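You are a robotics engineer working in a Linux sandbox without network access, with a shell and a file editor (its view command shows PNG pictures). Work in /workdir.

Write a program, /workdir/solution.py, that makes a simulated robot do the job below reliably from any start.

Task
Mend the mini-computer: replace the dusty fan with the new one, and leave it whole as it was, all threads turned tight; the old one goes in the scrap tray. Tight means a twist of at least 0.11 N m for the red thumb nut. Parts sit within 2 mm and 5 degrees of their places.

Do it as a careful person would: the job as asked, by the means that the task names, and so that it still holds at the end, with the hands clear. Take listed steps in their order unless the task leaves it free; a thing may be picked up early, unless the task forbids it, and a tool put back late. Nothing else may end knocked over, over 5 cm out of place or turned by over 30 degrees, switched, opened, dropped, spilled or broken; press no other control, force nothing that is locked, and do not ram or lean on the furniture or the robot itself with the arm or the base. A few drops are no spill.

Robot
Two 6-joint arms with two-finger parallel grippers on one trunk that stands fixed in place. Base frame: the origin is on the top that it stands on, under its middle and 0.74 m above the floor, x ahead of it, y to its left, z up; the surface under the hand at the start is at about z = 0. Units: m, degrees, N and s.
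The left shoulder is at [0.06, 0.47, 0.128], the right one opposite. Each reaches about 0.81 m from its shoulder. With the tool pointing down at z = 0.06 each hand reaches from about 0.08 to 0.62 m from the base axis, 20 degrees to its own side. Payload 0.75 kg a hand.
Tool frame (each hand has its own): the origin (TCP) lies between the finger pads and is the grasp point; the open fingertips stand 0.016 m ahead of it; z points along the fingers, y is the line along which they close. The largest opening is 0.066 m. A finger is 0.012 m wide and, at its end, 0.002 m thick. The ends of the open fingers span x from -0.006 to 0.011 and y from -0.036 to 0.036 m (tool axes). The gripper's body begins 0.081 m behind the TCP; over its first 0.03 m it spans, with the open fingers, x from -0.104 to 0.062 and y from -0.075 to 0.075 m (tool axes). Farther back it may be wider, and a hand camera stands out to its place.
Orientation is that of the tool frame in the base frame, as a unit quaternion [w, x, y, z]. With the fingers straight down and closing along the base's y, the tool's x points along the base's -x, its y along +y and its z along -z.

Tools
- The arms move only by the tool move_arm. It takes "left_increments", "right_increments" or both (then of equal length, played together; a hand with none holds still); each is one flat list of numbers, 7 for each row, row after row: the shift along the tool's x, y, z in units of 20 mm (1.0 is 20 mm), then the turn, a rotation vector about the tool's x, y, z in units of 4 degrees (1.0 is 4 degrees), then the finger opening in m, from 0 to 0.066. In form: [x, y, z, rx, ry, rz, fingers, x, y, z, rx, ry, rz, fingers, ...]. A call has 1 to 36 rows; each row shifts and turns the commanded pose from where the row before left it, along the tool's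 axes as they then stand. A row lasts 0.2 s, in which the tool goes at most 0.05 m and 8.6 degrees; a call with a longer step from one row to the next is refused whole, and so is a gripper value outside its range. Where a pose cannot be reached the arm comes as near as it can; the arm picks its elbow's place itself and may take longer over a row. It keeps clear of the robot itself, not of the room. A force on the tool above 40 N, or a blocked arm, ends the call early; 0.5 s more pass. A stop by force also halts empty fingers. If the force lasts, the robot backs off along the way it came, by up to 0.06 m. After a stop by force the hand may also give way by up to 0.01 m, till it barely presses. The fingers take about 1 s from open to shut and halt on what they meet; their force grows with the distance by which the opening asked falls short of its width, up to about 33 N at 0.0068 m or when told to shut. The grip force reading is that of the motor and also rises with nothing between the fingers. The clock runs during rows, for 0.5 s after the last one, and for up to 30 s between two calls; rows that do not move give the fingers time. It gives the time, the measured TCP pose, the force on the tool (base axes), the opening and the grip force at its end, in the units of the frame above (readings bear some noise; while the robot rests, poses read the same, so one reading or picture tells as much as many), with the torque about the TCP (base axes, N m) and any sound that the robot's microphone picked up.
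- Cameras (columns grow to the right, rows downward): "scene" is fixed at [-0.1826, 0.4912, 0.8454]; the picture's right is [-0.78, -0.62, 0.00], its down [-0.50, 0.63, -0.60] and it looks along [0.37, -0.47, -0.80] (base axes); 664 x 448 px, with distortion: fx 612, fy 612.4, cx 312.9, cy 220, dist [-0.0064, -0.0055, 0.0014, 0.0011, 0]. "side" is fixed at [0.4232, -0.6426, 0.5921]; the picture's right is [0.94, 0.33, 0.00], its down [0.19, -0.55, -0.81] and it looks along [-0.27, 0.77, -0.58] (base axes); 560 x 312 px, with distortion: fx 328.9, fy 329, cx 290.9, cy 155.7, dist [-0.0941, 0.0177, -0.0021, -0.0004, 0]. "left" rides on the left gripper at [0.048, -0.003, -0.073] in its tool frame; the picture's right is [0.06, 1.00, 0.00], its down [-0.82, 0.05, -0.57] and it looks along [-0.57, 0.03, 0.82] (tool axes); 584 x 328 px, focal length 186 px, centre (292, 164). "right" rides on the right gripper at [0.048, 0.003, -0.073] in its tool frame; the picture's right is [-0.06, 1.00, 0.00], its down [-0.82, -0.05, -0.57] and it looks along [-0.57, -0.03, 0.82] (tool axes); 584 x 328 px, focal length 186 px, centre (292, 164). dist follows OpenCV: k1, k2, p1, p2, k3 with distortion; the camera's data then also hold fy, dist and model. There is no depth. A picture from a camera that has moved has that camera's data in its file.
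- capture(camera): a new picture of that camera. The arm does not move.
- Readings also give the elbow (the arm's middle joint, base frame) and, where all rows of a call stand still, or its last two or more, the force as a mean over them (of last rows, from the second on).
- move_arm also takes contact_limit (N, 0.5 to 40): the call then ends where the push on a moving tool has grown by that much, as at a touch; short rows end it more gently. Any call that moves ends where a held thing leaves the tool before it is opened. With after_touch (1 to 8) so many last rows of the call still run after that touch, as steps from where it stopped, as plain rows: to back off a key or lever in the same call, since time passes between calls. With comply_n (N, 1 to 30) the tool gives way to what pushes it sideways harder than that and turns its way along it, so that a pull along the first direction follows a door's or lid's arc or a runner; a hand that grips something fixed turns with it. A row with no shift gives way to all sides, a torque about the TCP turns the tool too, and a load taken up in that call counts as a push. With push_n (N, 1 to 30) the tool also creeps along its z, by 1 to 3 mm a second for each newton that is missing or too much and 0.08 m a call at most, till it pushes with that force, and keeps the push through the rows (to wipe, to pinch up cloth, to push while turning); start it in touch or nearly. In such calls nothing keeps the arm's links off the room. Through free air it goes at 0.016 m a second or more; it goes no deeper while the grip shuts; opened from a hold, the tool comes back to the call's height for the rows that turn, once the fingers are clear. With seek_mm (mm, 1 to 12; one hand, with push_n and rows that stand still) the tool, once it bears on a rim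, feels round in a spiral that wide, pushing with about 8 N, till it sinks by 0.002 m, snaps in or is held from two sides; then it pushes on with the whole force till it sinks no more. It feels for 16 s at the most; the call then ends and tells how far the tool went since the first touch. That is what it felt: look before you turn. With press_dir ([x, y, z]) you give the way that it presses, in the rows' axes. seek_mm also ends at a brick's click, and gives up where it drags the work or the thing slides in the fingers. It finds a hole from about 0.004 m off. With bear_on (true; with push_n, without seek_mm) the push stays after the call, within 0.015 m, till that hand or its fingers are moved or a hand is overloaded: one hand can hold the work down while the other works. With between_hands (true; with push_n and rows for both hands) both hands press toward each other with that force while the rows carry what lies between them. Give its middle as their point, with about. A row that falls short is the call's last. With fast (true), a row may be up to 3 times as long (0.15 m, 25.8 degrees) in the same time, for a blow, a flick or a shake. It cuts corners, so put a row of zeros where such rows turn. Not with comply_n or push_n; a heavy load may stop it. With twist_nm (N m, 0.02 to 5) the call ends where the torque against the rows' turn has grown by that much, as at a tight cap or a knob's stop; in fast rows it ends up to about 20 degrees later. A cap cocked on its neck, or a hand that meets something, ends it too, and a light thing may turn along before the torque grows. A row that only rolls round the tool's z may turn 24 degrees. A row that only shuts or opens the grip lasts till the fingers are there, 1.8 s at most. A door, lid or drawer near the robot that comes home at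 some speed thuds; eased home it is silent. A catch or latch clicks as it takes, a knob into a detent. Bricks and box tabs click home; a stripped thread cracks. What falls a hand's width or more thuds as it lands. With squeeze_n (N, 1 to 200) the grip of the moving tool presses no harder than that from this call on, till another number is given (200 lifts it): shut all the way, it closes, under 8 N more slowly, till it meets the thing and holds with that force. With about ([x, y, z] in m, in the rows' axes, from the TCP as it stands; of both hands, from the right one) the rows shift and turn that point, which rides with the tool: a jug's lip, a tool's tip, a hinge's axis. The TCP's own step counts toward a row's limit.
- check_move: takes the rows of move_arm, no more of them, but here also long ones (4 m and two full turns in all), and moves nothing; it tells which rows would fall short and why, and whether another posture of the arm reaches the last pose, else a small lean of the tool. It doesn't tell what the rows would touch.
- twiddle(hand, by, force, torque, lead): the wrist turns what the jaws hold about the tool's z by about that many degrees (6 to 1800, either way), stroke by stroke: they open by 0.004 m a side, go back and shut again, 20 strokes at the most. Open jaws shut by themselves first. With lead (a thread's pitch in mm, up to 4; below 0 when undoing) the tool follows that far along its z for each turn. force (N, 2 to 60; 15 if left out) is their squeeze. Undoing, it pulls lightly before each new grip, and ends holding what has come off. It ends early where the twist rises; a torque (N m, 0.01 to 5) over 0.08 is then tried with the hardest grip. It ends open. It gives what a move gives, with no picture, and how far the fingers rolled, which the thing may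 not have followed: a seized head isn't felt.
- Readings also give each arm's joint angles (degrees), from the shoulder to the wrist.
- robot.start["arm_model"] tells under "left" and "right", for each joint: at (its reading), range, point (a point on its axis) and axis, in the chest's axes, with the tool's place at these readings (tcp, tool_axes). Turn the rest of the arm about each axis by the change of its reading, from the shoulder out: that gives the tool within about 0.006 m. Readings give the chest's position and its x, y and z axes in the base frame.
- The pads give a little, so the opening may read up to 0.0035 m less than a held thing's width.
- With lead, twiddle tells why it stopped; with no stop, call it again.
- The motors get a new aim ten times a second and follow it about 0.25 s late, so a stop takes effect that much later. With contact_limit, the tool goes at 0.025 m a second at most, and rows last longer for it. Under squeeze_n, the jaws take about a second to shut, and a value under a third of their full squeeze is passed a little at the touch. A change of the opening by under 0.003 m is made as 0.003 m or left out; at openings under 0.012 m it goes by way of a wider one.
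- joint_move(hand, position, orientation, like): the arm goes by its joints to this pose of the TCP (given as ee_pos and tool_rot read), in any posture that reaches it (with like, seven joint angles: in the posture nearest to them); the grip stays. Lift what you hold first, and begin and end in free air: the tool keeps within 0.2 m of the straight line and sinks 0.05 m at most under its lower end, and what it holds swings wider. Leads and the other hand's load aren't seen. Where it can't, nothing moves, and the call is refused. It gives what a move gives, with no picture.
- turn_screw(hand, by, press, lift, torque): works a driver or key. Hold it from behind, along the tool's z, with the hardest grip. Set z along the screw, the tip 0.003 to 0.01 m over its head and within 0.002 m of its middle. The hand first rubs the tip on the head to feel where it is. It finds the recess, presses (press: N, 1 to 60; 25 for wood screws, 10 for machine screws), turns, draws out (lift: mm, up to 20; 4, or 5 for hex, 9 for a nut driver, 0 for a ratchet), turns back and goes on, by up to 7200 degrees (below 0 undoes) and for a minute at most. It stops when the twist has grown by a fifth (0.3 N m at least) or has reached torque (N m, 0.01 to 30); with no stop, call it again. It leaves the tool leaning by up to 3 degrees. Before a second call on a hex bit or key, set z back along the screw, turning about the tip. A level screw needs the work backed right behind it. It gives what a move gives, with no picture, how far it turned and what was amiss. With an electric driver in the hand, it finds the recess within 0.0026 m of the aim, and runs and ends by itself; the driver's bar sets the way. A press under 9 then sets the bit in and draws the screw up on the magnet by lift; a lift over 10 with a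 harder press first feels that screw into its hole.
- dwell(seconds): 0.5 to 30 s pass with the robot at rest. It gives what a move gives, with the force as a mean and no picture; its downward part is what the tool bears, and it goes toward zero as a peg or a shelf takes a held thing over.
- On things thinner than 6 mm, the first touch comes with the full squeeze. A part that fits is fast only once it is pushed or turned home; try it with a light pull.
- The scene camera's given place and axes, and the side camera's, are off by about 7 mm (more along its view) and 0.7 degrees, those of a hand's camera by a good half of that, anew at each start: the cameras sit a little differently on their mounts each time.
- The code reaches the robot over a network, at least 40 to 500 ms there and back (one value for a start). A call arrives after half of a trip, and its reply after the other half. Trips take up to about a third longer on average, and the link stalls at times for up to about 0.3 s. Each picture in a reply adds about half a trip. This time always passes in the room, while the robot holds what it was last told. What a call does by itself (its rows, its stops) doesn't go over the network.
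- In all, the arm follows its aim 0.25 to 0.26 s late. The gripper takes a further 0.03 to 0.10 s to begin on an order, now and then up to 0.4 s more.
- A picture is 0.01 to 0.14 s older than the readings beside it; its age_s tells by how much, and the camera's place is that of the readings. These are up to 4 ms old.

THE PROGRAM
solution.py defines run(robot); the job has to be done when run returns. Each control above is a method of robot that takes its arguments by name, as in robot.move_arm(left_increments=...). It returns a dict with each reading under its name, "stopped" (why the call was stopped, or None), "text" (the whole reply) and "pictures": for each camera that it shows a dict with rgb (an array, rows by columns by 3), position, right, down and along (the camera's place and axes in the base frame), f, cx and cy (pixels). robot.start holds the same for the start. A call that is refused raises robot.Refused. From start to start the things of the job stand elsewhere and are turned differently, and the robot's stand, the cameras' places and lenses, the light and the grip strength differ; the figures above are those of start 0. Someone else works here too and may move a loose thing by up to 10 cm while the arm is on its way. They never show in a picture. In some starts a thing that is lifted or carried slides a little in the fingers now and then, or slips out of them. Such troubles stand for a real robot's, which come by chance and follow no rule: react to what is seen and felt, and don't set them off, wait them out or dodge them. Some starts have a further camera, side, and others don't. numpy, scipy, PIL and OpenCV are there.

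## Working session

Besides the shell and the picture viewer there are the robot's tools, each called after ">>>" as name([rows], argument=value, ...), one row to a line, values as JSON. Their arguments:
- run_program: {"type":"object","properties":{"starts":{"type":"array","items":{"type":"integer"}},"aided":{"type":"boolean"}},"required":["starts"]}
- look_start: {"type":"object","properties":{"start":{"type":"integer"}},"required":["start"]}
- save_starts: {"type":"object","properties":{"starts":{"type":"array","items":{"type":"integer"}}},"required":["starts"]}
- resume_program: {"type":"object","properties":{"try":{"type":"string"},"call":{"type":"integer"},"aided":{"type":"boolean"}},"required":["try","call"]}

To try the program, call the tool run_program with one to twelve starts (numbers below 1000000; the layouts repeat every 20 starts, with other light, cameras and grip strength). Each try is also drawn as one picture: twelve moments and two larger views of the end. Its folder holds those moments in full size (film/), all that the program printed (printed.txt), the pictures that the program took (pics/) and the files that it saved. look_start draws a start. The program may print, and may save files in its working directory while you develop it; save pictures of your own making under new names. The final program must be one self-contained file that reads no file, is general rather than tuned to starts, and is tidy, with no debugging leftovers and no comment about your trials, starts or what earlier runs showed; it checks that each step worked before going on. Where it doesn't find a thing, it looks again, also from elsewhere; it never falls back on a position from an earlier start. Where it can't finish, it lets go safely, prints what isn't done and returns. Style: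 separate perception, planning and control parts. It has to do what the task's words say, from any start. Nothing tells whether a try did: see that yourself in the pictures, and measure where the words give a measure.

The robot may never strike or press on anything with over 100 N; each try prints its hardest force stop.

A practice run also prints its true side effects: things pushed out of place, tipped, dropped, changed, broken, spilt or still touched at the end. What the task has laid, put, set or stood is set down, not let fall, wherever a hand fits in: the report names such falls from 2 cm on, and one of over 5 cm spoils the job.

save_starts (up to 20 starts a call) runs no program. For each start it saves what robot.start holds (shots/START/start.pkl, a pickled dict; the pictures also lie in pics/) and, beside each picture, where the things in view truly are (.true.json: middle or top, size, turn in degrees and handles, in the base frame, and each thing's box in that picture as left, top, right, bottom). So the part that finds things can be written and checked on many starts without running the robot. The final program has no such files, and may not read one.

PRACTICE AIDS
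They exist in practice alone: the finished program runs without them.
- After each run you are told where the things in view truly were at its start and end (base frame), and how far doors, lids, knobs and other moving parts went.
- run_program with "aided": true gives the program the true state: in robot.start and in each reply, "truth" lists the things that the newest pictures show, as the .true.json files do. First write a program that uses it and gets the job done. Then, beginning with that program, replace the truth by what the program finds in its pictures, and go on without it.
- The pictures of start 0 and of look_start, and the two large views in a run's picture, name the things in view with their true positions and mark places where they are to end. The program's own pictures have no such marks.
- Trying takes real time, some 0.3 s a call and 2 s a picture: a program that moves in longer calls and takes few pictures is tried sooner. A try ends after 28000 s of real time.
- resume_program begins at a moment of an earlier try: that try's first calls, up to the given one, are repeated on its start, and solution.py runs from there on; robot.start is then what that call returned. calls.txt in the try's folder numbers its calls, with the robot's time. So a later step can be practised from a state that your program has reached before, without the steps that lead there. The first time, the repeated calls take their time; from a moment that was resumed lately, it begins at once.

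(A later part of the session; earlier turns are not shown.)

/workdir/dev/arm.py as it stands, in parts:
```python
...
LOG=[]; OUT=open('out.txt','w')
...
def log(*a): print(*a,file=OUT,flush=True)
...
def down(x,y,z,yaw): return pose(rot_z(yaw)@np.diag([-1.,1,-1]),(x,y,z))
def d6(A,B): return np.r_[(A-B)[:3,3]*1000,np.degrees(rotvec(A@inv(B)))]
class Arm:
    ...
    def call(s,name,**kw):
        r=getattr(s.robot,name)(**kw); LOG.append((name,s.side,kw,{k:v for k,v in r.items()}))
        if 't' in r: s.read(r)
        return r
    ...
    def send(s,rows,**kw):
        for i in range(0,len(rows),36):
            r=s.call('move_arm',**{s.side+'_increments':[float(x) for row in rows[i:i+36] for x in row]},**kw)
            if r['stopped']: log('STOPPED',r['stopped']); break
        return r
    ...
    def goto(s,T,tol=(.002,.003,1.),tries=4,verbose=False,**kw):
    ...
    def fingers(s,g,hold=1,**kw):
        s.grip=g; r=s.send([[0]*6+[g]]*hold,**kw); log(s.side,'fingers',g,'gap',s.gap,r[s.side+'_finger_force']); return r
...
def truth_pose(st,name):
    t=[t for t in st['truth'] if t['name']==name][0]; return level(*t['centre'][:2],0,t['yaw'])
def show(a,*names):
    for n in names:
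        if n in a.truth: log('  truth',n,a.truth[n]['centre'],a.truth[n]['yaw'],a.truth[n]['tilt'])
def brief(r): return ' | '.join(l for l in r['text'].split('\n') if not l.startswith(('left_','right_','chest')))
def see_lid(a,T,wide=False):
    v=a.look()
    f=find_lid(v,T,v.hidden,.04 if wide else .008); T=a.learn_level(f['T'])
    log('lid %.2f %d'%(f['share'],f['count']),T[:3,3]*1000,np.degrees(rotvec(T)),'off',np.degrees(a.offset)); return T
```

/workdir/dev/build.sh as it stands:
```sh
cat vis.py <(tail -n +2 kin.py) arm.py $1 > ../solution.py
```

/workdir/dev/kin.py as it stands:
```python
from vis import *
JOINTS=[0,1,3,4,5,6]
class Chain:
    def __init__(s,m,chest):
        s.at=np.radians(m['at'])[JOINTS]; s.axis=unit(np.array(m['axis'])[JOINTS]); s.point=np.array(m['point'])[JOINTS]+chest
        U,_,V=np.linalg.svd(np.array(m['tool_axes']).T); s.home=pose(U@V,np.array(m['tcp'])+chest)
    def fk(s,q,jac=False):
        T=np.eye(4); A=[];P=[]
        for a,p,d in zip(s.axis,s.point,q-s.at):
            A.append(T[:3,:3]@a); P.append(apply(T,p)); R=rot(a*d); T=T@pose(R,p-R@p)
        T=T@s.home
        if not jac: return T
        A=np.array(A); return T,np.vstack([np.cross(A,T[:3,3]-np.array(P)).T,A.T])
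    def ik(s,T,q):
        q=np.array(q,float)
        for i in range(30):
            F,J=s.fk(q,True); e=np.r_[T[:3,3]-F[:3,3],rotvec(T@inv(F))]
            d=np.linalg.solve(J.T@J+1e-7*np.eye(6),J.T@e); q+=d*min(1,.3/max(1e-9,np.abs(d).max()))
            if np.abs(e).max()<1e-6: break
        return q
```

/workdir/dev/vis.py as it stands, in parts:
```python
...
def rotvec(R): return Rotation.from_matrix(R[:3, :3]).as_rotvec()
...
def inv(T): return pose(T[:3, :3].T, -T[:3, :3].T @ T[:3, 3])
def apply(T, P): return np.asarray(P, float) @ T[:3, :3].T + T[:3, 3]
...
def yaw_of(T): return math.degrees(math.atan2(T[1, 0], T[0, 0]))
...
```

```bash
cd /workdir/runs; cat $(ls -d */ | tail -1)out.txt
```

```text
left goto [250. 400. 220.] n 0 err [-0.9  -0.3  -2.1   0.46  0.69 -0.11] t 2.8
right goto [223.29 -13.6  160.  ] n 0 err [-0.71  0.3  -0.2   0.14  0.39  0.39] t 6.0
mount 0.935 [ 47.84   3.31 -79.48]
lid 1.00 237 [199.84   4.63   0.37] [ -0.02   0.   -31.19] off [ 0.    0.39  0.09 -1.11 -2.58  0.06]
   want [-1.37  1.17  6.95  1.52 -6.01 -1.66] dc [-1.52  1.17  6.95  1.58 -6.01 -1.66] got [-1.3   1.13  7.03  1.58 -6.18 -1.98] err [ 0.68 -0.53  0.11 -0.14 -0.01 -0.39]
   want [ 0.    0.    0.   -0.24  0.07  0.44] dc [ 0.    0.    0.   -0.3   0.13  0.5 ] got [-0.07  0.2   0.07 -0.07  0.05  0.1 ] err [ 0.08  0.29  2.15  0.18 -0.06 -0.24]
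   want [ 0.    0.   -0.41  0.01  0.43  0.23] dc [ 0.    0.   -0.79  0.    0.43  0.33] got [-0.03  0.18 -0.4  -0.06  0.54  0.4 ] err [-0.33  0.59  1.6   0.49 -0.12  0.18]
   want [ 0.    0.   -0.29  0.15  0.23 -0.21] dc [ 0.    0.   -0.29  0.15  0.23 -0.27] got [-0.02  0.   -0.31 -0.    0.31 -0.02] err [-0.64  0.38 -0.    0.5  -0.11  0.19]
   want [ 0.    0.    0.    0.21 -0.05 -0.23] dc [ 0.    0.    0.    0.27 -0.11 -0.33] got [-0.03  0.1  -0.2   0.26  0.07  0.09] err [-0.25 -0.41 -0.18  0.38 -0.34  0.36]
   want [ 0.09 -0.44  0.76 -0.19 -0.79 -0.24] dc [ 0.09 -1.56  1.01 -0.25 -0.85 -0.44] got [ 0.02 -0.04  0.18 -0.17 -0.57 -0.69] err [-1.04 -1.42  0.35  0.02 -0.03 -0.39]
   want [ 0.06 -0.39  0.58 -0.02 -0.22  0.45] dc [ 0.1  -0.59  0.68 -0.02 -0.22  0.51] got [-0.   -0.06  0.8  -0.07 -0.43 -0.  ] err [-0.52  0.61  3.97  0.34 -0.08 -0.4 ]
   want [ 0.    0.   -0.75  0.2   0.84  0.36] dc [ 0.    0.   -1.2   0.21  0.9   0.46] got [ 0.05 -0.06 -0.31  0.04  0.61  0.47] err [ 0.27  1.09  1.91  0.56 -0.21  0.02]
right goto [234.08 -16.06 110.37] n 7 err [ 0.27  1.09  1.91  0.56 -0.21  0.02] t 15.8
lid 1.00 236 [199.64   4.97   0.04] [ -0.07   0.01 -30.89] off [ 0.    0.39  0.07 -1.11 -2.66 -0.19]
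   want [ 0.05  0.78  2.32  0.01 -3.55 -0.02] dc [ 0.1   2.33  2.77  0.   -3.61 -0.08] got [ 0.06  0.24  1.82  0.15 -3.11  0.05] err [ 0.13 -1.29 -7.16 -0.61  0.09  0.09]
   want [-0.01  0.54  0.5  -0.14 -0.44 -0.07] dc [ 0.    0.54  0.5  -0.14 -0.44 -0.07] got [ 0.05  0.54  0.44 -0.1  -0.51  0.06] err [ 0.47 -0.75 -0.3  -0.14  0.    0.07]
   want [ 0.    0.    0.   -0.2   0.15 -0.02] dc [ 0.    0.    0.   -0.2   0.21 -0.12] got [-0.02  0.    0.3  -0.13 -0.07 -0.07] err [ 0.28  0.56  1.22  0.12  0.05 -0.  ]
   want [ 0.    0.   -0.24 -0.01  0.15  0.  ] dc [ 0.    0.   -0.39  0.    0.21  0.  ] got [ 0.01  0.    0.03  0.   -0.04  0.01] err [ 0.38  0.56  1.42  0.12  0.04 -0.  ]
   want [ 0.    0.   -0.28 -0.04  0.19  0.01] dc [ 0.    0.   -0.38 -0.04  0.31  0.  ] got [-0.04  0.06 -0.15  0.09  0.44 -0.05] err [ 0.66  1.37  1.18  0.42 -0.16  0.01]
   want [ 0.    0.   -0.23 -0.04 -0.13  0.  ] dc [ 0.    0.   -0.23 -0.1  -0.19  0.  ] got [ 0.02 -0.06 -0.09 -0.29 -0.08  0.09] err [-0.33  0.95  0.23  0.3   0.18 -0.  ]
   want [ 0.    0.    0.    0.19 -0.22 -0.05] dc [ 0.    0.    0.    0.25 -0.22 -0.05] got [ 0.06  0.07 -0.38  0.13  0.09  0.04] err [ 0.07 -0.77 -1.09  0.05  0.14  0.01]
   want [ 0.    0.    0.22 -0.09 -0.11  0.02] dc [ 0.    0.    0.29 -0.15 -0.17  0.18] got [-0.08  0.01 -0.01  0.13 -0.23 -0.04] err [-0.44 -1.46 -1.01 -0.2   0.1   0.07]
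right goto [234.01 -15.47  90.04] n 7 err [-0.44 -1.46 -1.01 -0.2   0.1   0.07] t 25.4
lid 1.00 220 [199.55   5.29   0.01] [  0.03   0.03 -30.89] off [ 0.    0.4   0.07 -1.13 -2.64 -0.29]
right fingers 0.034 gap 0.0339 0.0
   want [-0.03  0.95  2.42  0.1  -3.   -0.02] dc [-0.15  1.04  2.42  0.16 -3.   -0.08] got [ 0.    0.75  2.16 -0.06 -2.6  -0.03] err [-0.28  0.07 -2.91  0.02  0.16 -0.08]
   want [ 0.    0.    0.56  0.09 -0.79  0.06] dc [ 0.    0.    0.56  0.15 -0.79  0.11] got [ 0.04  0.13  0.36  0.04 -0.65  0.27] err [ 0.04 -0.42 -0.03 -0.15  0.17  0.16]
   want [ 0.    0.    0.   -0.05  0.11 -0.14] dc [ 0.    0.    0.   -0.11  0.17 -0.2 ] got [ 0.01 -0.04  0.49 -0.03 -0.29  0.02] err [0.55 0.89 2.08 0.01 0.15 0.15]
   want [ 0.    0.   -0.43 -0.05  0.33 -0.14] dc [ 0.    0.   -0.43 -0.05  0.39 -0.24] got [-0.11 -0.    0.05  0.11  0.15 -0.71] err [ 0.33  1.81  2.32  0.16 -0.03 -0.42]
   want [ 0.    0.   -0.48  0.1   0.18  0.39] dc [ 0.    0.   -0.58  0.22  0.18  0.45] got [ 0.01  0.07 -0.6   0.01  0.52  0.5 ] err [ 0.02  0.69 -0.07  0.15 -0.03  0.07]
   want [ 0.    0.    0.    0.07 -0.19 -0.09] dc [ 0.    0.    0.    0.19 -0.25 -0.15] got [-0.02  0.07 -0.13  0.26  0.04 -0.16] err [ 0.51  0.   -0.16  0.04 -0.26  0.01]
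   want [ 0.    0.    0.   -0.14 -0.06  0.03] dc [ 0.    0.    0.   -0.2  -0.12  0.09] got [ 0.03 -0.01 -0.   -0.06 -0.08  0.11] err [ 0.41 -0.3  -0.28 -0.04 -0.16  0.08]
   want [ 0.    0.    0.   -0.15  0.04 -0.03] dc [ 0.    0.    0.   -0.15  0.1  -0.03] got [-0.    0.03 -0.09 -0.    0.06 -0.  ] err [ 0.31 -0.5  -0.47 -0.04 -0.16  0.08]
right goto [233.9  -15.28  69.98] n 7 err [ 0.31 -0.5  -0.47 -0.04 -0.16  0.08] t 36.9
lid 1.00 170 [199.27   5.4    0.01] [ -0.02  -0.01 -30.85] off [ 0.    0.4   0.07 -1.12 -2.65 -0.31]
right goto [233.6  -15.09  70.02] n 0 err [ 0.02 -0.38 -0.47 -0.1  -0.19  0.09] t 36.9
t: 42.5 | fingers rolled: -20.0 | strokes: 1
gap 0.0309 q [ 69.1   29.47  77.09   1.18  75.61 -22.72] in lid [39.78  0.9  70.68]
lid 1.00 173 [199.26   5.48   0.06] [ -0.02  -0.09 -30.89] off [ 0.    0.41  0.07 -1.07 -2.66 -0.2 ]
  truth mini-computer [0.189, 0.007, 0.029] -31.0 0
  truth red thumb nut [0.223, -0.014, 0.058] -13.0 0
t: 49.0 | fingers rolled: -60.0 | strokes: 1
gap 0.0299 q [ 69.17  29.51  77.01   0.99  75.8  -82.54] in lid [39.85  0.49 70.59]
lid 0.88 69 [199.1    5.58  -0.07] [  0.04   0.01 -30.84] off [ 0.    0.4   0.08 -1.07 -2.64 -0.23]
  truth mini-computer [0.189, 0.007, 0.029] -31.0 0
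  truth red thumb nut [0.223, -0.014, 0.058] 46.0 0
t: 65.6 | fingers rolled: -120.0 | strokes: 2
gap 0.0299 q [  69.16   29.33   77.29    1.04   75.81 -141.91] in lid [40.13 -0.93 70.87]
lid 1.00 191 [199.26   5.03  -0.09] [  0.09  -0.02 -30.84] off [ 0.    0.4   0.11 -1.06 -2.59 -0.27]
  truth mini-computer [0.189, 0.006, 0.029] -31.0 0
  truth red thumb nut [0.223, -0.014, 0.058] 166.0 0
t: 98.3 | fingers rolled: -360.0 | strokes: 3
gap 0.0299 q [  69.19   29.37   77.04    0.92   76.19 -141.01] in lid [39.94 -0.89 71.61]
lid 1.00 190 [199.2    4.55  -0.2 ] [  0.06   0.02 -31.37] off [ 0.    0.38  0.12 -1.08 -2.56 -0.26]
  truth mini-computer [0.189, 0.006, 0.029] -31.0 0
  truth red thumb nut [0.223, -0.015, 0.059] 165.0 0
t: 151.6 | fingers rolled: -111.0 | strokes: 5 | stopped: the arm has no room for the strokes
gap 0.0194 q [  69.65   29.42   76.78   -0.2    76.35 -175.27] in lid [39.46  0.5  72.85]
lid 1.00 138 [198.86   4.93  -0.17] [  0.02   0.06 -31.21] off [ 0.    0.36  0.11 -1.11 -2.54 -0.32]
  truth mini-computer [0.189, 0.006, 0.029] -31.0 0
  truth red thumb nut [0.223, -0.015, 0.059] -87.0 0
t: 206.3 | fingers rolled: -137.0 | strokes: 5 | stopped: the arm has no room for the strokes
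gap 0.019 q [  70.03   29.57   76.25   -1.32   76.99 -175.1 ] in lid [40.52  0.6  74.6 ]
lid 1.00 143 [199.15   3.57   0.05] [  0.02   0.09 -31.93] off [ 0.    0.37  0.11 -1.15 -2.53 -0.18]
  truth mini-computer [0.189, 0.005, 0.029] -32.0 0
  truth red thumb nut [0.223, -0.016, 0.06] 43.0 0
t: 231.1 | fingers rolled: -13.0 | strokes: 3 | stopped: the arm has no room for the strokes
gap 0.0189 q [  69.82   29.63   76.16   -1.07   76.97 -155.14] in lid [40.5   2.7  74.19]
lid 1.00 159 [199.16   3.49   0.12] [ -0.    -0.05 -31.89] off [ 0.    0.39  0.12 -1.13 -2.54 -0.18]
  truth mini-computer [0.189, 0.005, 0.029] -32.0 0
  truth red thumb nut [0.223, -0.016, 0.06] 56.0 0
```

```bash
cd /workdir/dev; cat >> arm.py <<'EOF'
def roll_to(a,deg):
    dc=np.zeros(6); dc[5]=math.radians(deg)-a.q[5]
    n=max(1,math.ceil(abs(math.degrees(dc[5]))/22)); sg=np.sign(a.chain.axis[5]@a.chain.home[:3,2])
    a.send([[0,0,0,0,0,sg*math.degrees(dc[5])/n/4,a.grip]]*n+[[0]*6+[a.grip]]); a.cmd=a.cmd+dc
def twiddle(a,**kw):
    q0=a.q.copy(); r=a.call('twiddle',hand=a.side,**kw); a.cmd=a.cmd+a.q-q0; a.grip=a.gap if a.gap>.022 else .016
    return r
EOF
cat > e4.py <<'EOF'
def run(robot):
    try:
        L,R=Arm(robot,'left'),Arm(robot,'right')
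        L.goto(down(.25,.40,.22,0),tries=1); a=R
        C=truth_pose(robot.start,'mini-computer'); yaw=yaw_of(C); nut=apply(C,(.04,0,0))
        a.goto(down(nut[0],nut[1],.16,0),tries=1); C=see_lid(a,C,True)
        for z in (.11,.09):
            a.goto(C@down(.04,0,z,-yaw),tol=(.001,.002,.7),tries=3); C=see_lid(a,C)
        a.fingers(.034,3)
        a.goto(C@down(.04,0,.07,-yaw),tol=(.0006,.0015,.7),tries=5,step=.008); C=see_lid(a,C)
        a.goto(C@down(.04,0,.07,-yaw),tol=(.0006,.0015,.7),tries=5,step=.008)
        by={-31:-360,-100:-240,-98:-170}[round(yaw)]
        for k in range(24):
            r=twiddle(a,by=by,lead=-1.0); log(brief(r),'gap',a.gap,'q6',np.degrees(a.q[5]).round(),'in lid',(inv(C)@a.tool)[:3,3]*1000)
            if k%3==0 or a.gap<.022: C=see_lid(a,C); show(a,'red thumb nut')
            if a.gap<.022: break
            roll_to(a,70 if by<-200 else 100)
    finally: pickle.dump(LOG,open('log.pkl','wb'))
EOF
bash build.sh e4.py
```

```text
(no output)
```

>>> run_program(starts=[0,1,8], aided=true)

```text
start 0: the program ran to its end; ended at 104 s after 24 calls; force stops 0; side effects: pc nut is still touched; picture: runs/007_start0/film.png
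truly, at the start (base frame, m): mini-computer middle [0.189, 0.007, 0.029], turned -31.0 degrees; new fan middle [0.368, -0.213, 0.014], turned -68.0 degrees; finned lid middle [0.189, 0.007, 0.046], turned -31.0 degrees; red thumb nut middle [0.223, -0.014, 0.058], turned -31.0 degrees; scrap top [0.265, 0.32, 0.004], turned -103.0 degrees; scrap tray middle [0.265, 0.32, 0.014], turned -103.0 degrees; mini-computer leaflet middle [0.52, 0.062, 0.133], turned -89.0 degrees; new parts tray middle [0.292, -0.18, 0.008], turned -76.0 degrees
truly, at the end (base frame, m): mini-computer middle [0.19, -0.001, 0.029], turned -36.0 degrees; new fan middle [0.368, -0.213, 0.014], turned -68.0 degrees; finned lid middle [0.19, -0.001, 0.046], turned -36.0 degrees; red thumb nut middle [0.222, -0.024, 0.059], turned -118.0 degrees; scrap top [0.265, 0.32, 0.004], turned -103.0 degrees; new parts tray middle [0.292, -0.18, 0.008], turned -76.0 degrees; scrap tray middle [0.265, 0.32, 0.014], turned -103.0 degrees; mini-computer leaflet middle [0.52, 0.062, 0.133], turned -89.0 degrees

start 1: the program ran to its end; ended at 166 s after 27 calls; force stops 0; side effects: pc nut is still touched; picture: runs/007_start1/film.png
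truly, at the start (base frame, m): mini-computer middle [0.196, -0.032, 0.029], turned -100.0 degrees; new fan middle [0.25, -0.27, 0.012], turned 97.0 degrees; finned lid middle [0.196, -0.032, 0.046], turned -100.0 degrees; red thumb nut middle [0.189, -0.072, 0.058], turned -100.0 degrees; scrap top [0.32, 0.33, 0.004], turned -77.0 degrees; new parts tray middle [0.255, -0.195, 0.008], turned -90.0 degrees; mini-computer leaflet middle [0.511, 0.006, 0.133], turned -91.0 degrees; scrap tray middle [0.32, 0.33, 0.014], turned -77.0 degrees
truly, at the end (base frame, m): mini-computer middle [0.204, -0.025, 0.029], turned -98.0 degrees; new fan middle [0.25, -0.27, 0.012], turned 97.0 degrees; finned lid middle [0.204, -0.026, 0.046], turned -98.0 degrees; red thumb nut middle [0.198, -0.065, 0.06], turned -167.0 degrees; scrap top [0.32, 0.33, 0.004], turned -77.0 degrees; new parts tray middle [0.255, -0.195, 0.008], turned -90.0 degrees; scrap tray middle [0.32, 0.33, 0.014], turned -77.0 degrees; mini-computer leaflet middle [0.511, 0.006, 0.133], turned -91.0 degrees

start 8: the program ran to its end; ended at 356 s after 71 calls; force stops 0; side effects: none; picture: runs/007_start8/film.png
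truly, at the start (base frame, m): mini-computer middle [0.338, -0.018, 0.029], turned -98.0 degrees; new fan middle [0.37, -0.308, 0.019], turned 130.0 degrees; finned lid middle [0.338, -0.018, 0.046], turned -98.0 degrees; red thumb nut middle [0.332, -0.058, 0.058], turned -98.0 degrees; scrap top [0.337, 0.298, 0.004], turned -96.0 degrees; scrap tray middle [0.337, 0.298, 0.014], turned -96.0 degrees; new parts tray middle [0.339, -0.27, 0.008], turned -102.0 degrees; mini-computer leaflet middle [0.559, -0.021, 0.133], turned -89.0 degrees
truly, at the end (base frame, m): mini-computer middle [0.337, -0.019, 0.029], turned -98.0 degrees; new fan middle [0.37, -0.308, 0.019], turned 130.0 degrees; finned lid middle [0.338, -0.019, 0.046], turned -98.0 degrees; red thumb nut middle [0.331, -0.059, 0.062], turned 9.0 degrees; scrap top [0.337, 0.298, 0.004], turned -96.0 degrees; mini-computer leaflet middle [0.559, -0.021, 0.133], turned -89.0 degrees; new parts tray middle [0.339, -0.27, 0.008], turned -102.0 degrees; scrap tray middle [0.337, 0.298, 0.014], turned -96.0 degrees
```

```bash
cd /workdir/runs; for d in $(ls -d */ | tail -3); do echo $d; grep -v "^lid\|goto\|^mount" ${d}out.txt; done
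```

```text
007_start0/
right fingers 0.034 gap 0.0339 0.0
t: 104.4 | fingers rolled: -259.0 | strokes: 4 | stopped: the grip shut on nothing gap 0.0131 q6 -128.0 in lid [51.1  -0.89 72.88]
  truth red thumb nut [0.222, -0.024, 0.059] -118.0 0
007_start1/
right fingers 0.034 gap 0.0339 0.2
t: 48.5 | fingers rolled: -240.0 | strokes: 3 gap 0.0508 q6 -52.0 in lid [40.3   0.68 70.61]
  truth red thumb nut [0.189, -0.072, 0.058] 136.0 0
t: 75.2 | fingers rolled: -240.0 | strokes: 3 gap 0.0297 q6 11.0 in lid [40.2  -0.47 71.96]
t: 100.2 | fingers rolled: -240.0 | strokes: 3 gap 0.0308 q6 11.0 in lid [40.38 -0.32 71.97]
t: 158.3 | fingers rolled: -240.0 | strokes: 3 gap 0.0648 q6 -65.0 in lid [42.24 -3.41 67.54]
  truth red thumb nut [0.195, -0.067, 0.06] 136.0 0
t: 166.0 | fingers rolled: 0.0 | strokes: 0 | stopped: the jaws are shut, and hold nothing gap 0.0 q6 70.0 in lid [ 42.8  -13.73  67.28]
  truth red thumb nut [0.198, -0.065, 0.06] -167.0 0
007_start8/
right fingers 0.034 gap 0.0338 0.0
t: 32.3 | fingers rolled: -170.0 | strokes: 2 gap 0.0308 q6 -107.0 in lid [39.97  0.62 67.68]
  truth red thumb nut [0.332, -0.058, 0.058] 66.0 0
t: 46.5 | fingers rolled: -170.0 | strokes: 2 gap 0.03 q6 -69.0 in lid [39.63 -0.52 68.09]
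t: 60.0 | fingers rolled: -170.0 | strokes: 2 gap 0.0312 q6 -69.0 in lid [39.98 -0.16 67.96]
t: 73.7 | fingers rolled: -170.0 | strokes: 2 gap 0.0308 q6 -70.0 in lid [40.12 -0.03 68.79]
  truth red thumb nut [0.332, -0.058, 0.059] -147.0 0
t: 88.7 | fingers rolled: -170.0 | strokes: 2 gap 0.0308 q6 -70.0 in lid [45.23 -0.01 68.28]
t: 102.1 | fingers rolled: -170.0 | strokes: 2 gap 0.0312 q6 -70.0 in lid [45.81  1.04 67.97]
t: 115.8 | fingers rolled: -170.0 | strokes: 2 gap 0.0308 q6 -69.0 in lid [44.68 -0.4  68.31]
  truth red thumb nut [0.332, -0.058, 0.06] 0.0 0
t: 129.9 | fingers rolled: -170.0 | strokes: 2 gap 0.0312 q6 -70.0 in lid [39.58 -0.33 68.46]
t: 143.7 | fingers rolled: -170.0 | strokes: 2 gap 0.0312 q6 -70.0 in lid [39.88  0.14 67.96]
t: 157.6 | fingers rolled: -170.0 | strokes: 2 gap 0.03 q6 -69.0 in lid [39.51 -0.44 68.25]
  truth red thumb nut [0.332, -0.058, 0.061] 147.0 0
t: 172.0 | fingers rolled: -170.0 | strokes: 2 gap 0.0312 q6 -69.0 in lid [40.13  0.22 67.43]
t: 185.9 | fingers rolled: -170.0 | strokes: 2 gap 0.0308 q6 -69.0 in lid [39.64 -0.81 67.46]
t: 199.6 | fingers rolled: -170.0 | strokes: 2 gap 0.0296 q6 -70.0 in lid [40.42 -0.23 67.66]
  truth red thumb nut [0.331, -0.058, 0.062] -64.0 0
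t: 213.4 | fingers rolled: -170.0 | strokes: 2 gap 0.0312 q6 -70.0 in lid [39.8  -0.07 68.22]
t: 226.8 | fingers rolled: -170.0 | strokes: 2 gap 0.0312 q6 -69.0 in lid [40.17  0.59 69.  ]
t: 240.1 | fingers rolled: -170.0 | strokes: 2 gap 0.0296 q6 -70.0 in lid [39.27 -0.11 70.35]
  truth red thumb nut [0.332, -0.058, 0.062] 85.0 0
t: 254.7 | fingers rolled: -170.0 | strokes: 2 gap 0.0312 q6 -70.0 in lid [40.75  1.29 70.13]
t: 268.4 | fingers rolled: -170.0 | strokes: 2 gap 0.0312 q6 -70.0 in lid [40.45  0.81 70.93]
t: 282.7 | fingers rolled: -170.0 | strokes: 2 gap 0.0296 q6 -69.0 in lid [40.91  0.78 70.91]
  truth red thumb nut [0.331, -0.058, 0.062] -124.0 0
t: 297.4 | fingers rolled: -170.0 | strokes: 2 gap 0.0312 q6 -69.0 in lid [40.44 -0.42 70.63]
t: 310.6 | fingers rolled: -170.0 | strokes: 2 gap 0.0312 q6 -69.0 in lid [41.23  0.68 70.49]
t: 324.6 | fingers rolled: -170.0 | strokes: 2 gap 0.03 q6 -69.0 in lid [40.21 -0.25 71.11]
  truth red thumb nut [0.332, -0.058, 0.062] 27.0 0
t: 339.2 | fingers rolled: -170.0 | strokes: 2 gap 0.0312 q6 -70.0 in lid [40.84  0.81 70.86]
t: 353.0 | fingers rolled: -170.0 | strokes: 2 gap 0.0312 q6 -70.0 in lid [40.82  0.9  71.26]
```

```bash
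cd /workdir/dev; cat > e5.py <<'EOF'
def path_rows(a,cs):
    out=[]; P=a.chain.fk(a.cmd)
    for c in cs:
        T=a.chain.fk(c); D=inv(P)@T; P=T
        out.append([*(D[:3,3]/.02),*(np.degrees(rotvec(D))/4),a.grip])
    a.cmd=cs[-1].copy(); return out
def run(robot):
    try:
        L,R=Arm(robot,'left'),Arm(robot,'right')
        L.goto(down(.25,.40,.22,0),tries=1); a=R
        a.goto(down(.22,.0,.14,72),tries=1); c0=a.cmd.copy(); rng=np.random.default_rng(0)
        A=np.radians([.2,0,.6,.4,.4,.4]); S=np.radians([0,1.5,0,0,0,0])
        for name,amp,per,n in (('none',0*A,1,6),('B',A,1,12),('C',A,2,20),('D',1.6*A,1,18),('E',A+S,2,20),('F',1.6*(A+S),1,18)):
            E=[];D=[]
            for k in range(7):
                c=c0+np.radians(rng.uniform(-1,1,6)*[.3,.0 if amp[1]==0 else .6,.6,.5,.5,.5])
                cs=[c+amp*(1-(i//per)*per/n)*(-1)**(i//per) for i in range(n)]+[c,c]
                a.send(path_rows(a,cs)); q=a.q.copy(); T=a.tool.copy(); E.append(np.r_[np.degrees(q-c),d6(a.chain.fk(q),a.chain.fk(c))[:3]])
                a.send(path_rows(a,[c]*8)); D.append(d6(a.tool,T)[:3])
            log(name,'mean',np.mean(E,0),'sd',np.std(E,0),'drift',np.sqrt(np.mean(np.square(D),0)))
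    finally: pickle.dump(LOG,open('log.pkl','wb'))
EOF
bash build.sh e5.py
```

```text
(no output)
```

>>> run_program(starts=[0,8], aided=true)

```text
start 0: the program crashed; ended at 222 s after 73 calls; force stops 0; side effects: none; picture: runs/008_start0/film.png
truly, at the start (base frame, m): mini-computer middle [0.189, 0.007, 0.029], turned -31.0 degrees; new fan middle [0.368, -0.213, 0.014], turned -68.0 degrees; finned lid middle [0.189, 0.007, 0.046], turned -31.0 degrees; red thumb nut middle [0.223, -0.014, 0.058], turned -31.0 degrees; scrap top [0.265, 0.32, 0.004], turned -103.0 degrees; scrap tray middle [0.265, 0.32, 0.014], turned -103.0 degrees; mini-computer leaflet middle [0.52, 0.062, 0.133], turned -89.0 degrees; new parts tray middle [0.292, -0.18, 0.008], turned -76.0 degrees
truly, at the end (base frame, m): mini-computer middle [0.189, 0.007, 0.029], turned -31.0 degrees; new fan middle [0.368, -0.213, 0.014], turned -68.0 degrees; finned lid middle [0.189, 0.007, 0.046], turned -31.0 degrees; red thumb nut middle [0.223, -0.014, 0.058], turned -31.0 degrees; scrap top [0.265, 0.32, 0.004], turned -103.0 degrees; scrap tray middle [0.265, 0.32, 0.014], turned -103.0 degrees; new parts tray middle [0.292, -0.18, 0.008], turned -76.0 degrees; mini-computer leaflet middle [0.52, 0.062, 0.133], turned -89.0 degrees
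Traceback (most recent call last):
  File "solution.py", line 353, in run
    a.send(path_rows(a,cs)); q=a.q.copy(); T=a.tool.copy(); E.append(np.r_[np.degrees(q-c),d6(a.chain.fk(q),a.chain.fk(c))[:3]])
    ~~~~~~^^^^^^^^^^^^^^^^^
  File "solution.py", line 266, in send
    r=s.call('move_arm',**{s.side+'_increments':[float(x) for row in rows[i:i+36] for x in row]},**kw)
  File "solution.py", line 246, in call
    r=getattr(s.robot,name)(**kw); LOG.append((name,s.side,kw,{k:v for k,v in r.items()}))
Refused: row 2 steps farther than a row can; nothing moved

start 8: the program crashed; ended at 235 s after 73 calls; force stops 0; side effects: none; picture: runs/008_start8/film.png
truly, at the start (base frame, m): mini-computer middle [0.338, -0.018, 0.029], turned -98.0 degrees; new fan middle [0.37, -0.308, 0.019], turned 130.0 degrees; finned lid middle [0.338, -0.018, 0.046], turned -98.0 degrees; red thumb nut middle [0.332, -0.058, 0.058], turned -98.0 degrees; scrap top [0.337, 0.298, 0.004], turned -96.0 degrees; scrap tray middle [0.337, 0.298, 0.014], turned -96.0 degrees; new parts tray middle [0.339, -0.27, 0.008], turned -102.0 degrees; mini-computer leaflet middle [0.559, -0.021, 0.133], turned -89.0 degrees
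truly, at the end (base frame, m): mini-computer middle [0.338, -0.018, 0.029], turned -98.0 degrees; new fan middle [0.37, -0.308, 0.019], turned 130.0 degrees; finned lid middle [0.338, -0.018, 0.046], turned -98.0 degrees; red thumb nut middle [0.332, -0.058, 0.058], turned -98.0 degrees; scrap top [0.337, 0.298, 0.004], turned -96.0 degrees; scrap tray middle [0.337, 0.298, 0.014], turned -96.0 degrees; new parts tray middle [0.339, -0.27, 0.008], turned -102.0 degrees; mini-computer leaflet middle [0.559, -0.021, 0.133], turned -89.0 degrees
Traceback (most recent call last):
  File "solution.py", line 353, in run
    a.send(path_rows(a,cs)); q=a.q.copy(); T=a.tool.copy(); E.append(np.r_[np.degrees(q-c),d6(a.chain.fk(q),a.chain.fk(c))[:3]])
    ~~~~~~^^^^^^^^^^^^^^^^^
  File "solution.py", line 266, in send
    r=s.call('move_arm',**{s.side+'_increments':[float(x) for row in rows[i:i+36] for x in row]},**kw)
  File "solution.py", line 246, in call
    r=getattr(s.robot,name)(**kw); LOG.append((name,s.side,kw,{k:v for k,v in r.items()}))
Refused: row 2 steps farther than a row can; nothing moved
```

```bash
cd /workdir/runs; for d in $(ls -d */ | tail -2); do echo $d; grep -v "^lid\|goto\|^mount" ${d}out.txt; done
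```

```text
008_start0/
none mean [ 0.06 -0.21 -0.46 -0.31  0.33  0.03  0.78  0.44  4.21] sd [0.09 0.13 0.28 0.11 0.12 0.17 0.91 1.17 1.78] drift [0.23 0.33 0.48]
B mean [ 0.1   0.06 -0.18 -0.34  0.13  0.08  0.35  0.17  0.48] sd [0.04 0.07 0.18 0.08 0.17 0.06 0.5  0.19 0.75] drift [0.12 0.08 0.15]
C mean [ 0.1   0.17 -0.1  -0.32 -0.02  0.09  0.44  0.37 -0.91] sd [0.03 0.06 0.15 0.07 0.15 0.09 0.36 0.16 0.52] drift [0.07 0.1  0.08]
D mean [ 0.11  0.21 -0.17 -0.26  0.    0.12  0.16  0.64 -0.99] sd [0.04 0.06 0.11 0.09 0.18 0.06 0.34 0.37 0.52] drift [0.08 0.19 0.23]
E mean [ 0.09  0.77 -0.37 -0.24  0.04  0.09  0.47  1.25 -4.77] sd [0.04 0.05 0.1  0.05 0.08 0.11 0.54 0.31 0.63] drift [0.14 0.09 0.27]
008_start8/
none mean [ 0.11 -0.    0.1  -0.41  0.04 -0.07  0.3  -0.65 -0.47] sd [0.08 0.07 0.39 0.15 0.09 0.15 0.87 1.33 1.95] drift [0.3  0.32 0.46]
B mean [ 0.18  0.24  0.11 -0.54  0.07  0.15  0.08 -0.72 -2.63] sd [0.07 0.03 0.22 0.08 0.18 0.09 0.47 0.5  1.15] drift [0.13 0.17 0.21]
C mean [ 0.2   0.32  0.05 -0.5   0.02  0.13 -0.07 -0.21 -2.96] sd [0.04 0.03 0.28 0.04 0.3  0.09 0.47 0.32 1.47] drift [0.11 0.13 0.21]
D mean [ 0.11  0.46 -0.25 -0.5   0.13  0.01  0.9   0.3  -2.72] sd [0.06 0.07 0.19 0.02 0.18 0.05 0.49 0.5  0.83] drift [0.12 0.19 0.27]
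E mean [ 0.02  0.97 -0.29 -0.36  0.1  -0.07  1.32  0.42 -6.89] sd [0.07 0.2  0.26 0.08 0.22 0.1  0.46 0.69 2.94] drift [0.05 0.21 0.35]
```

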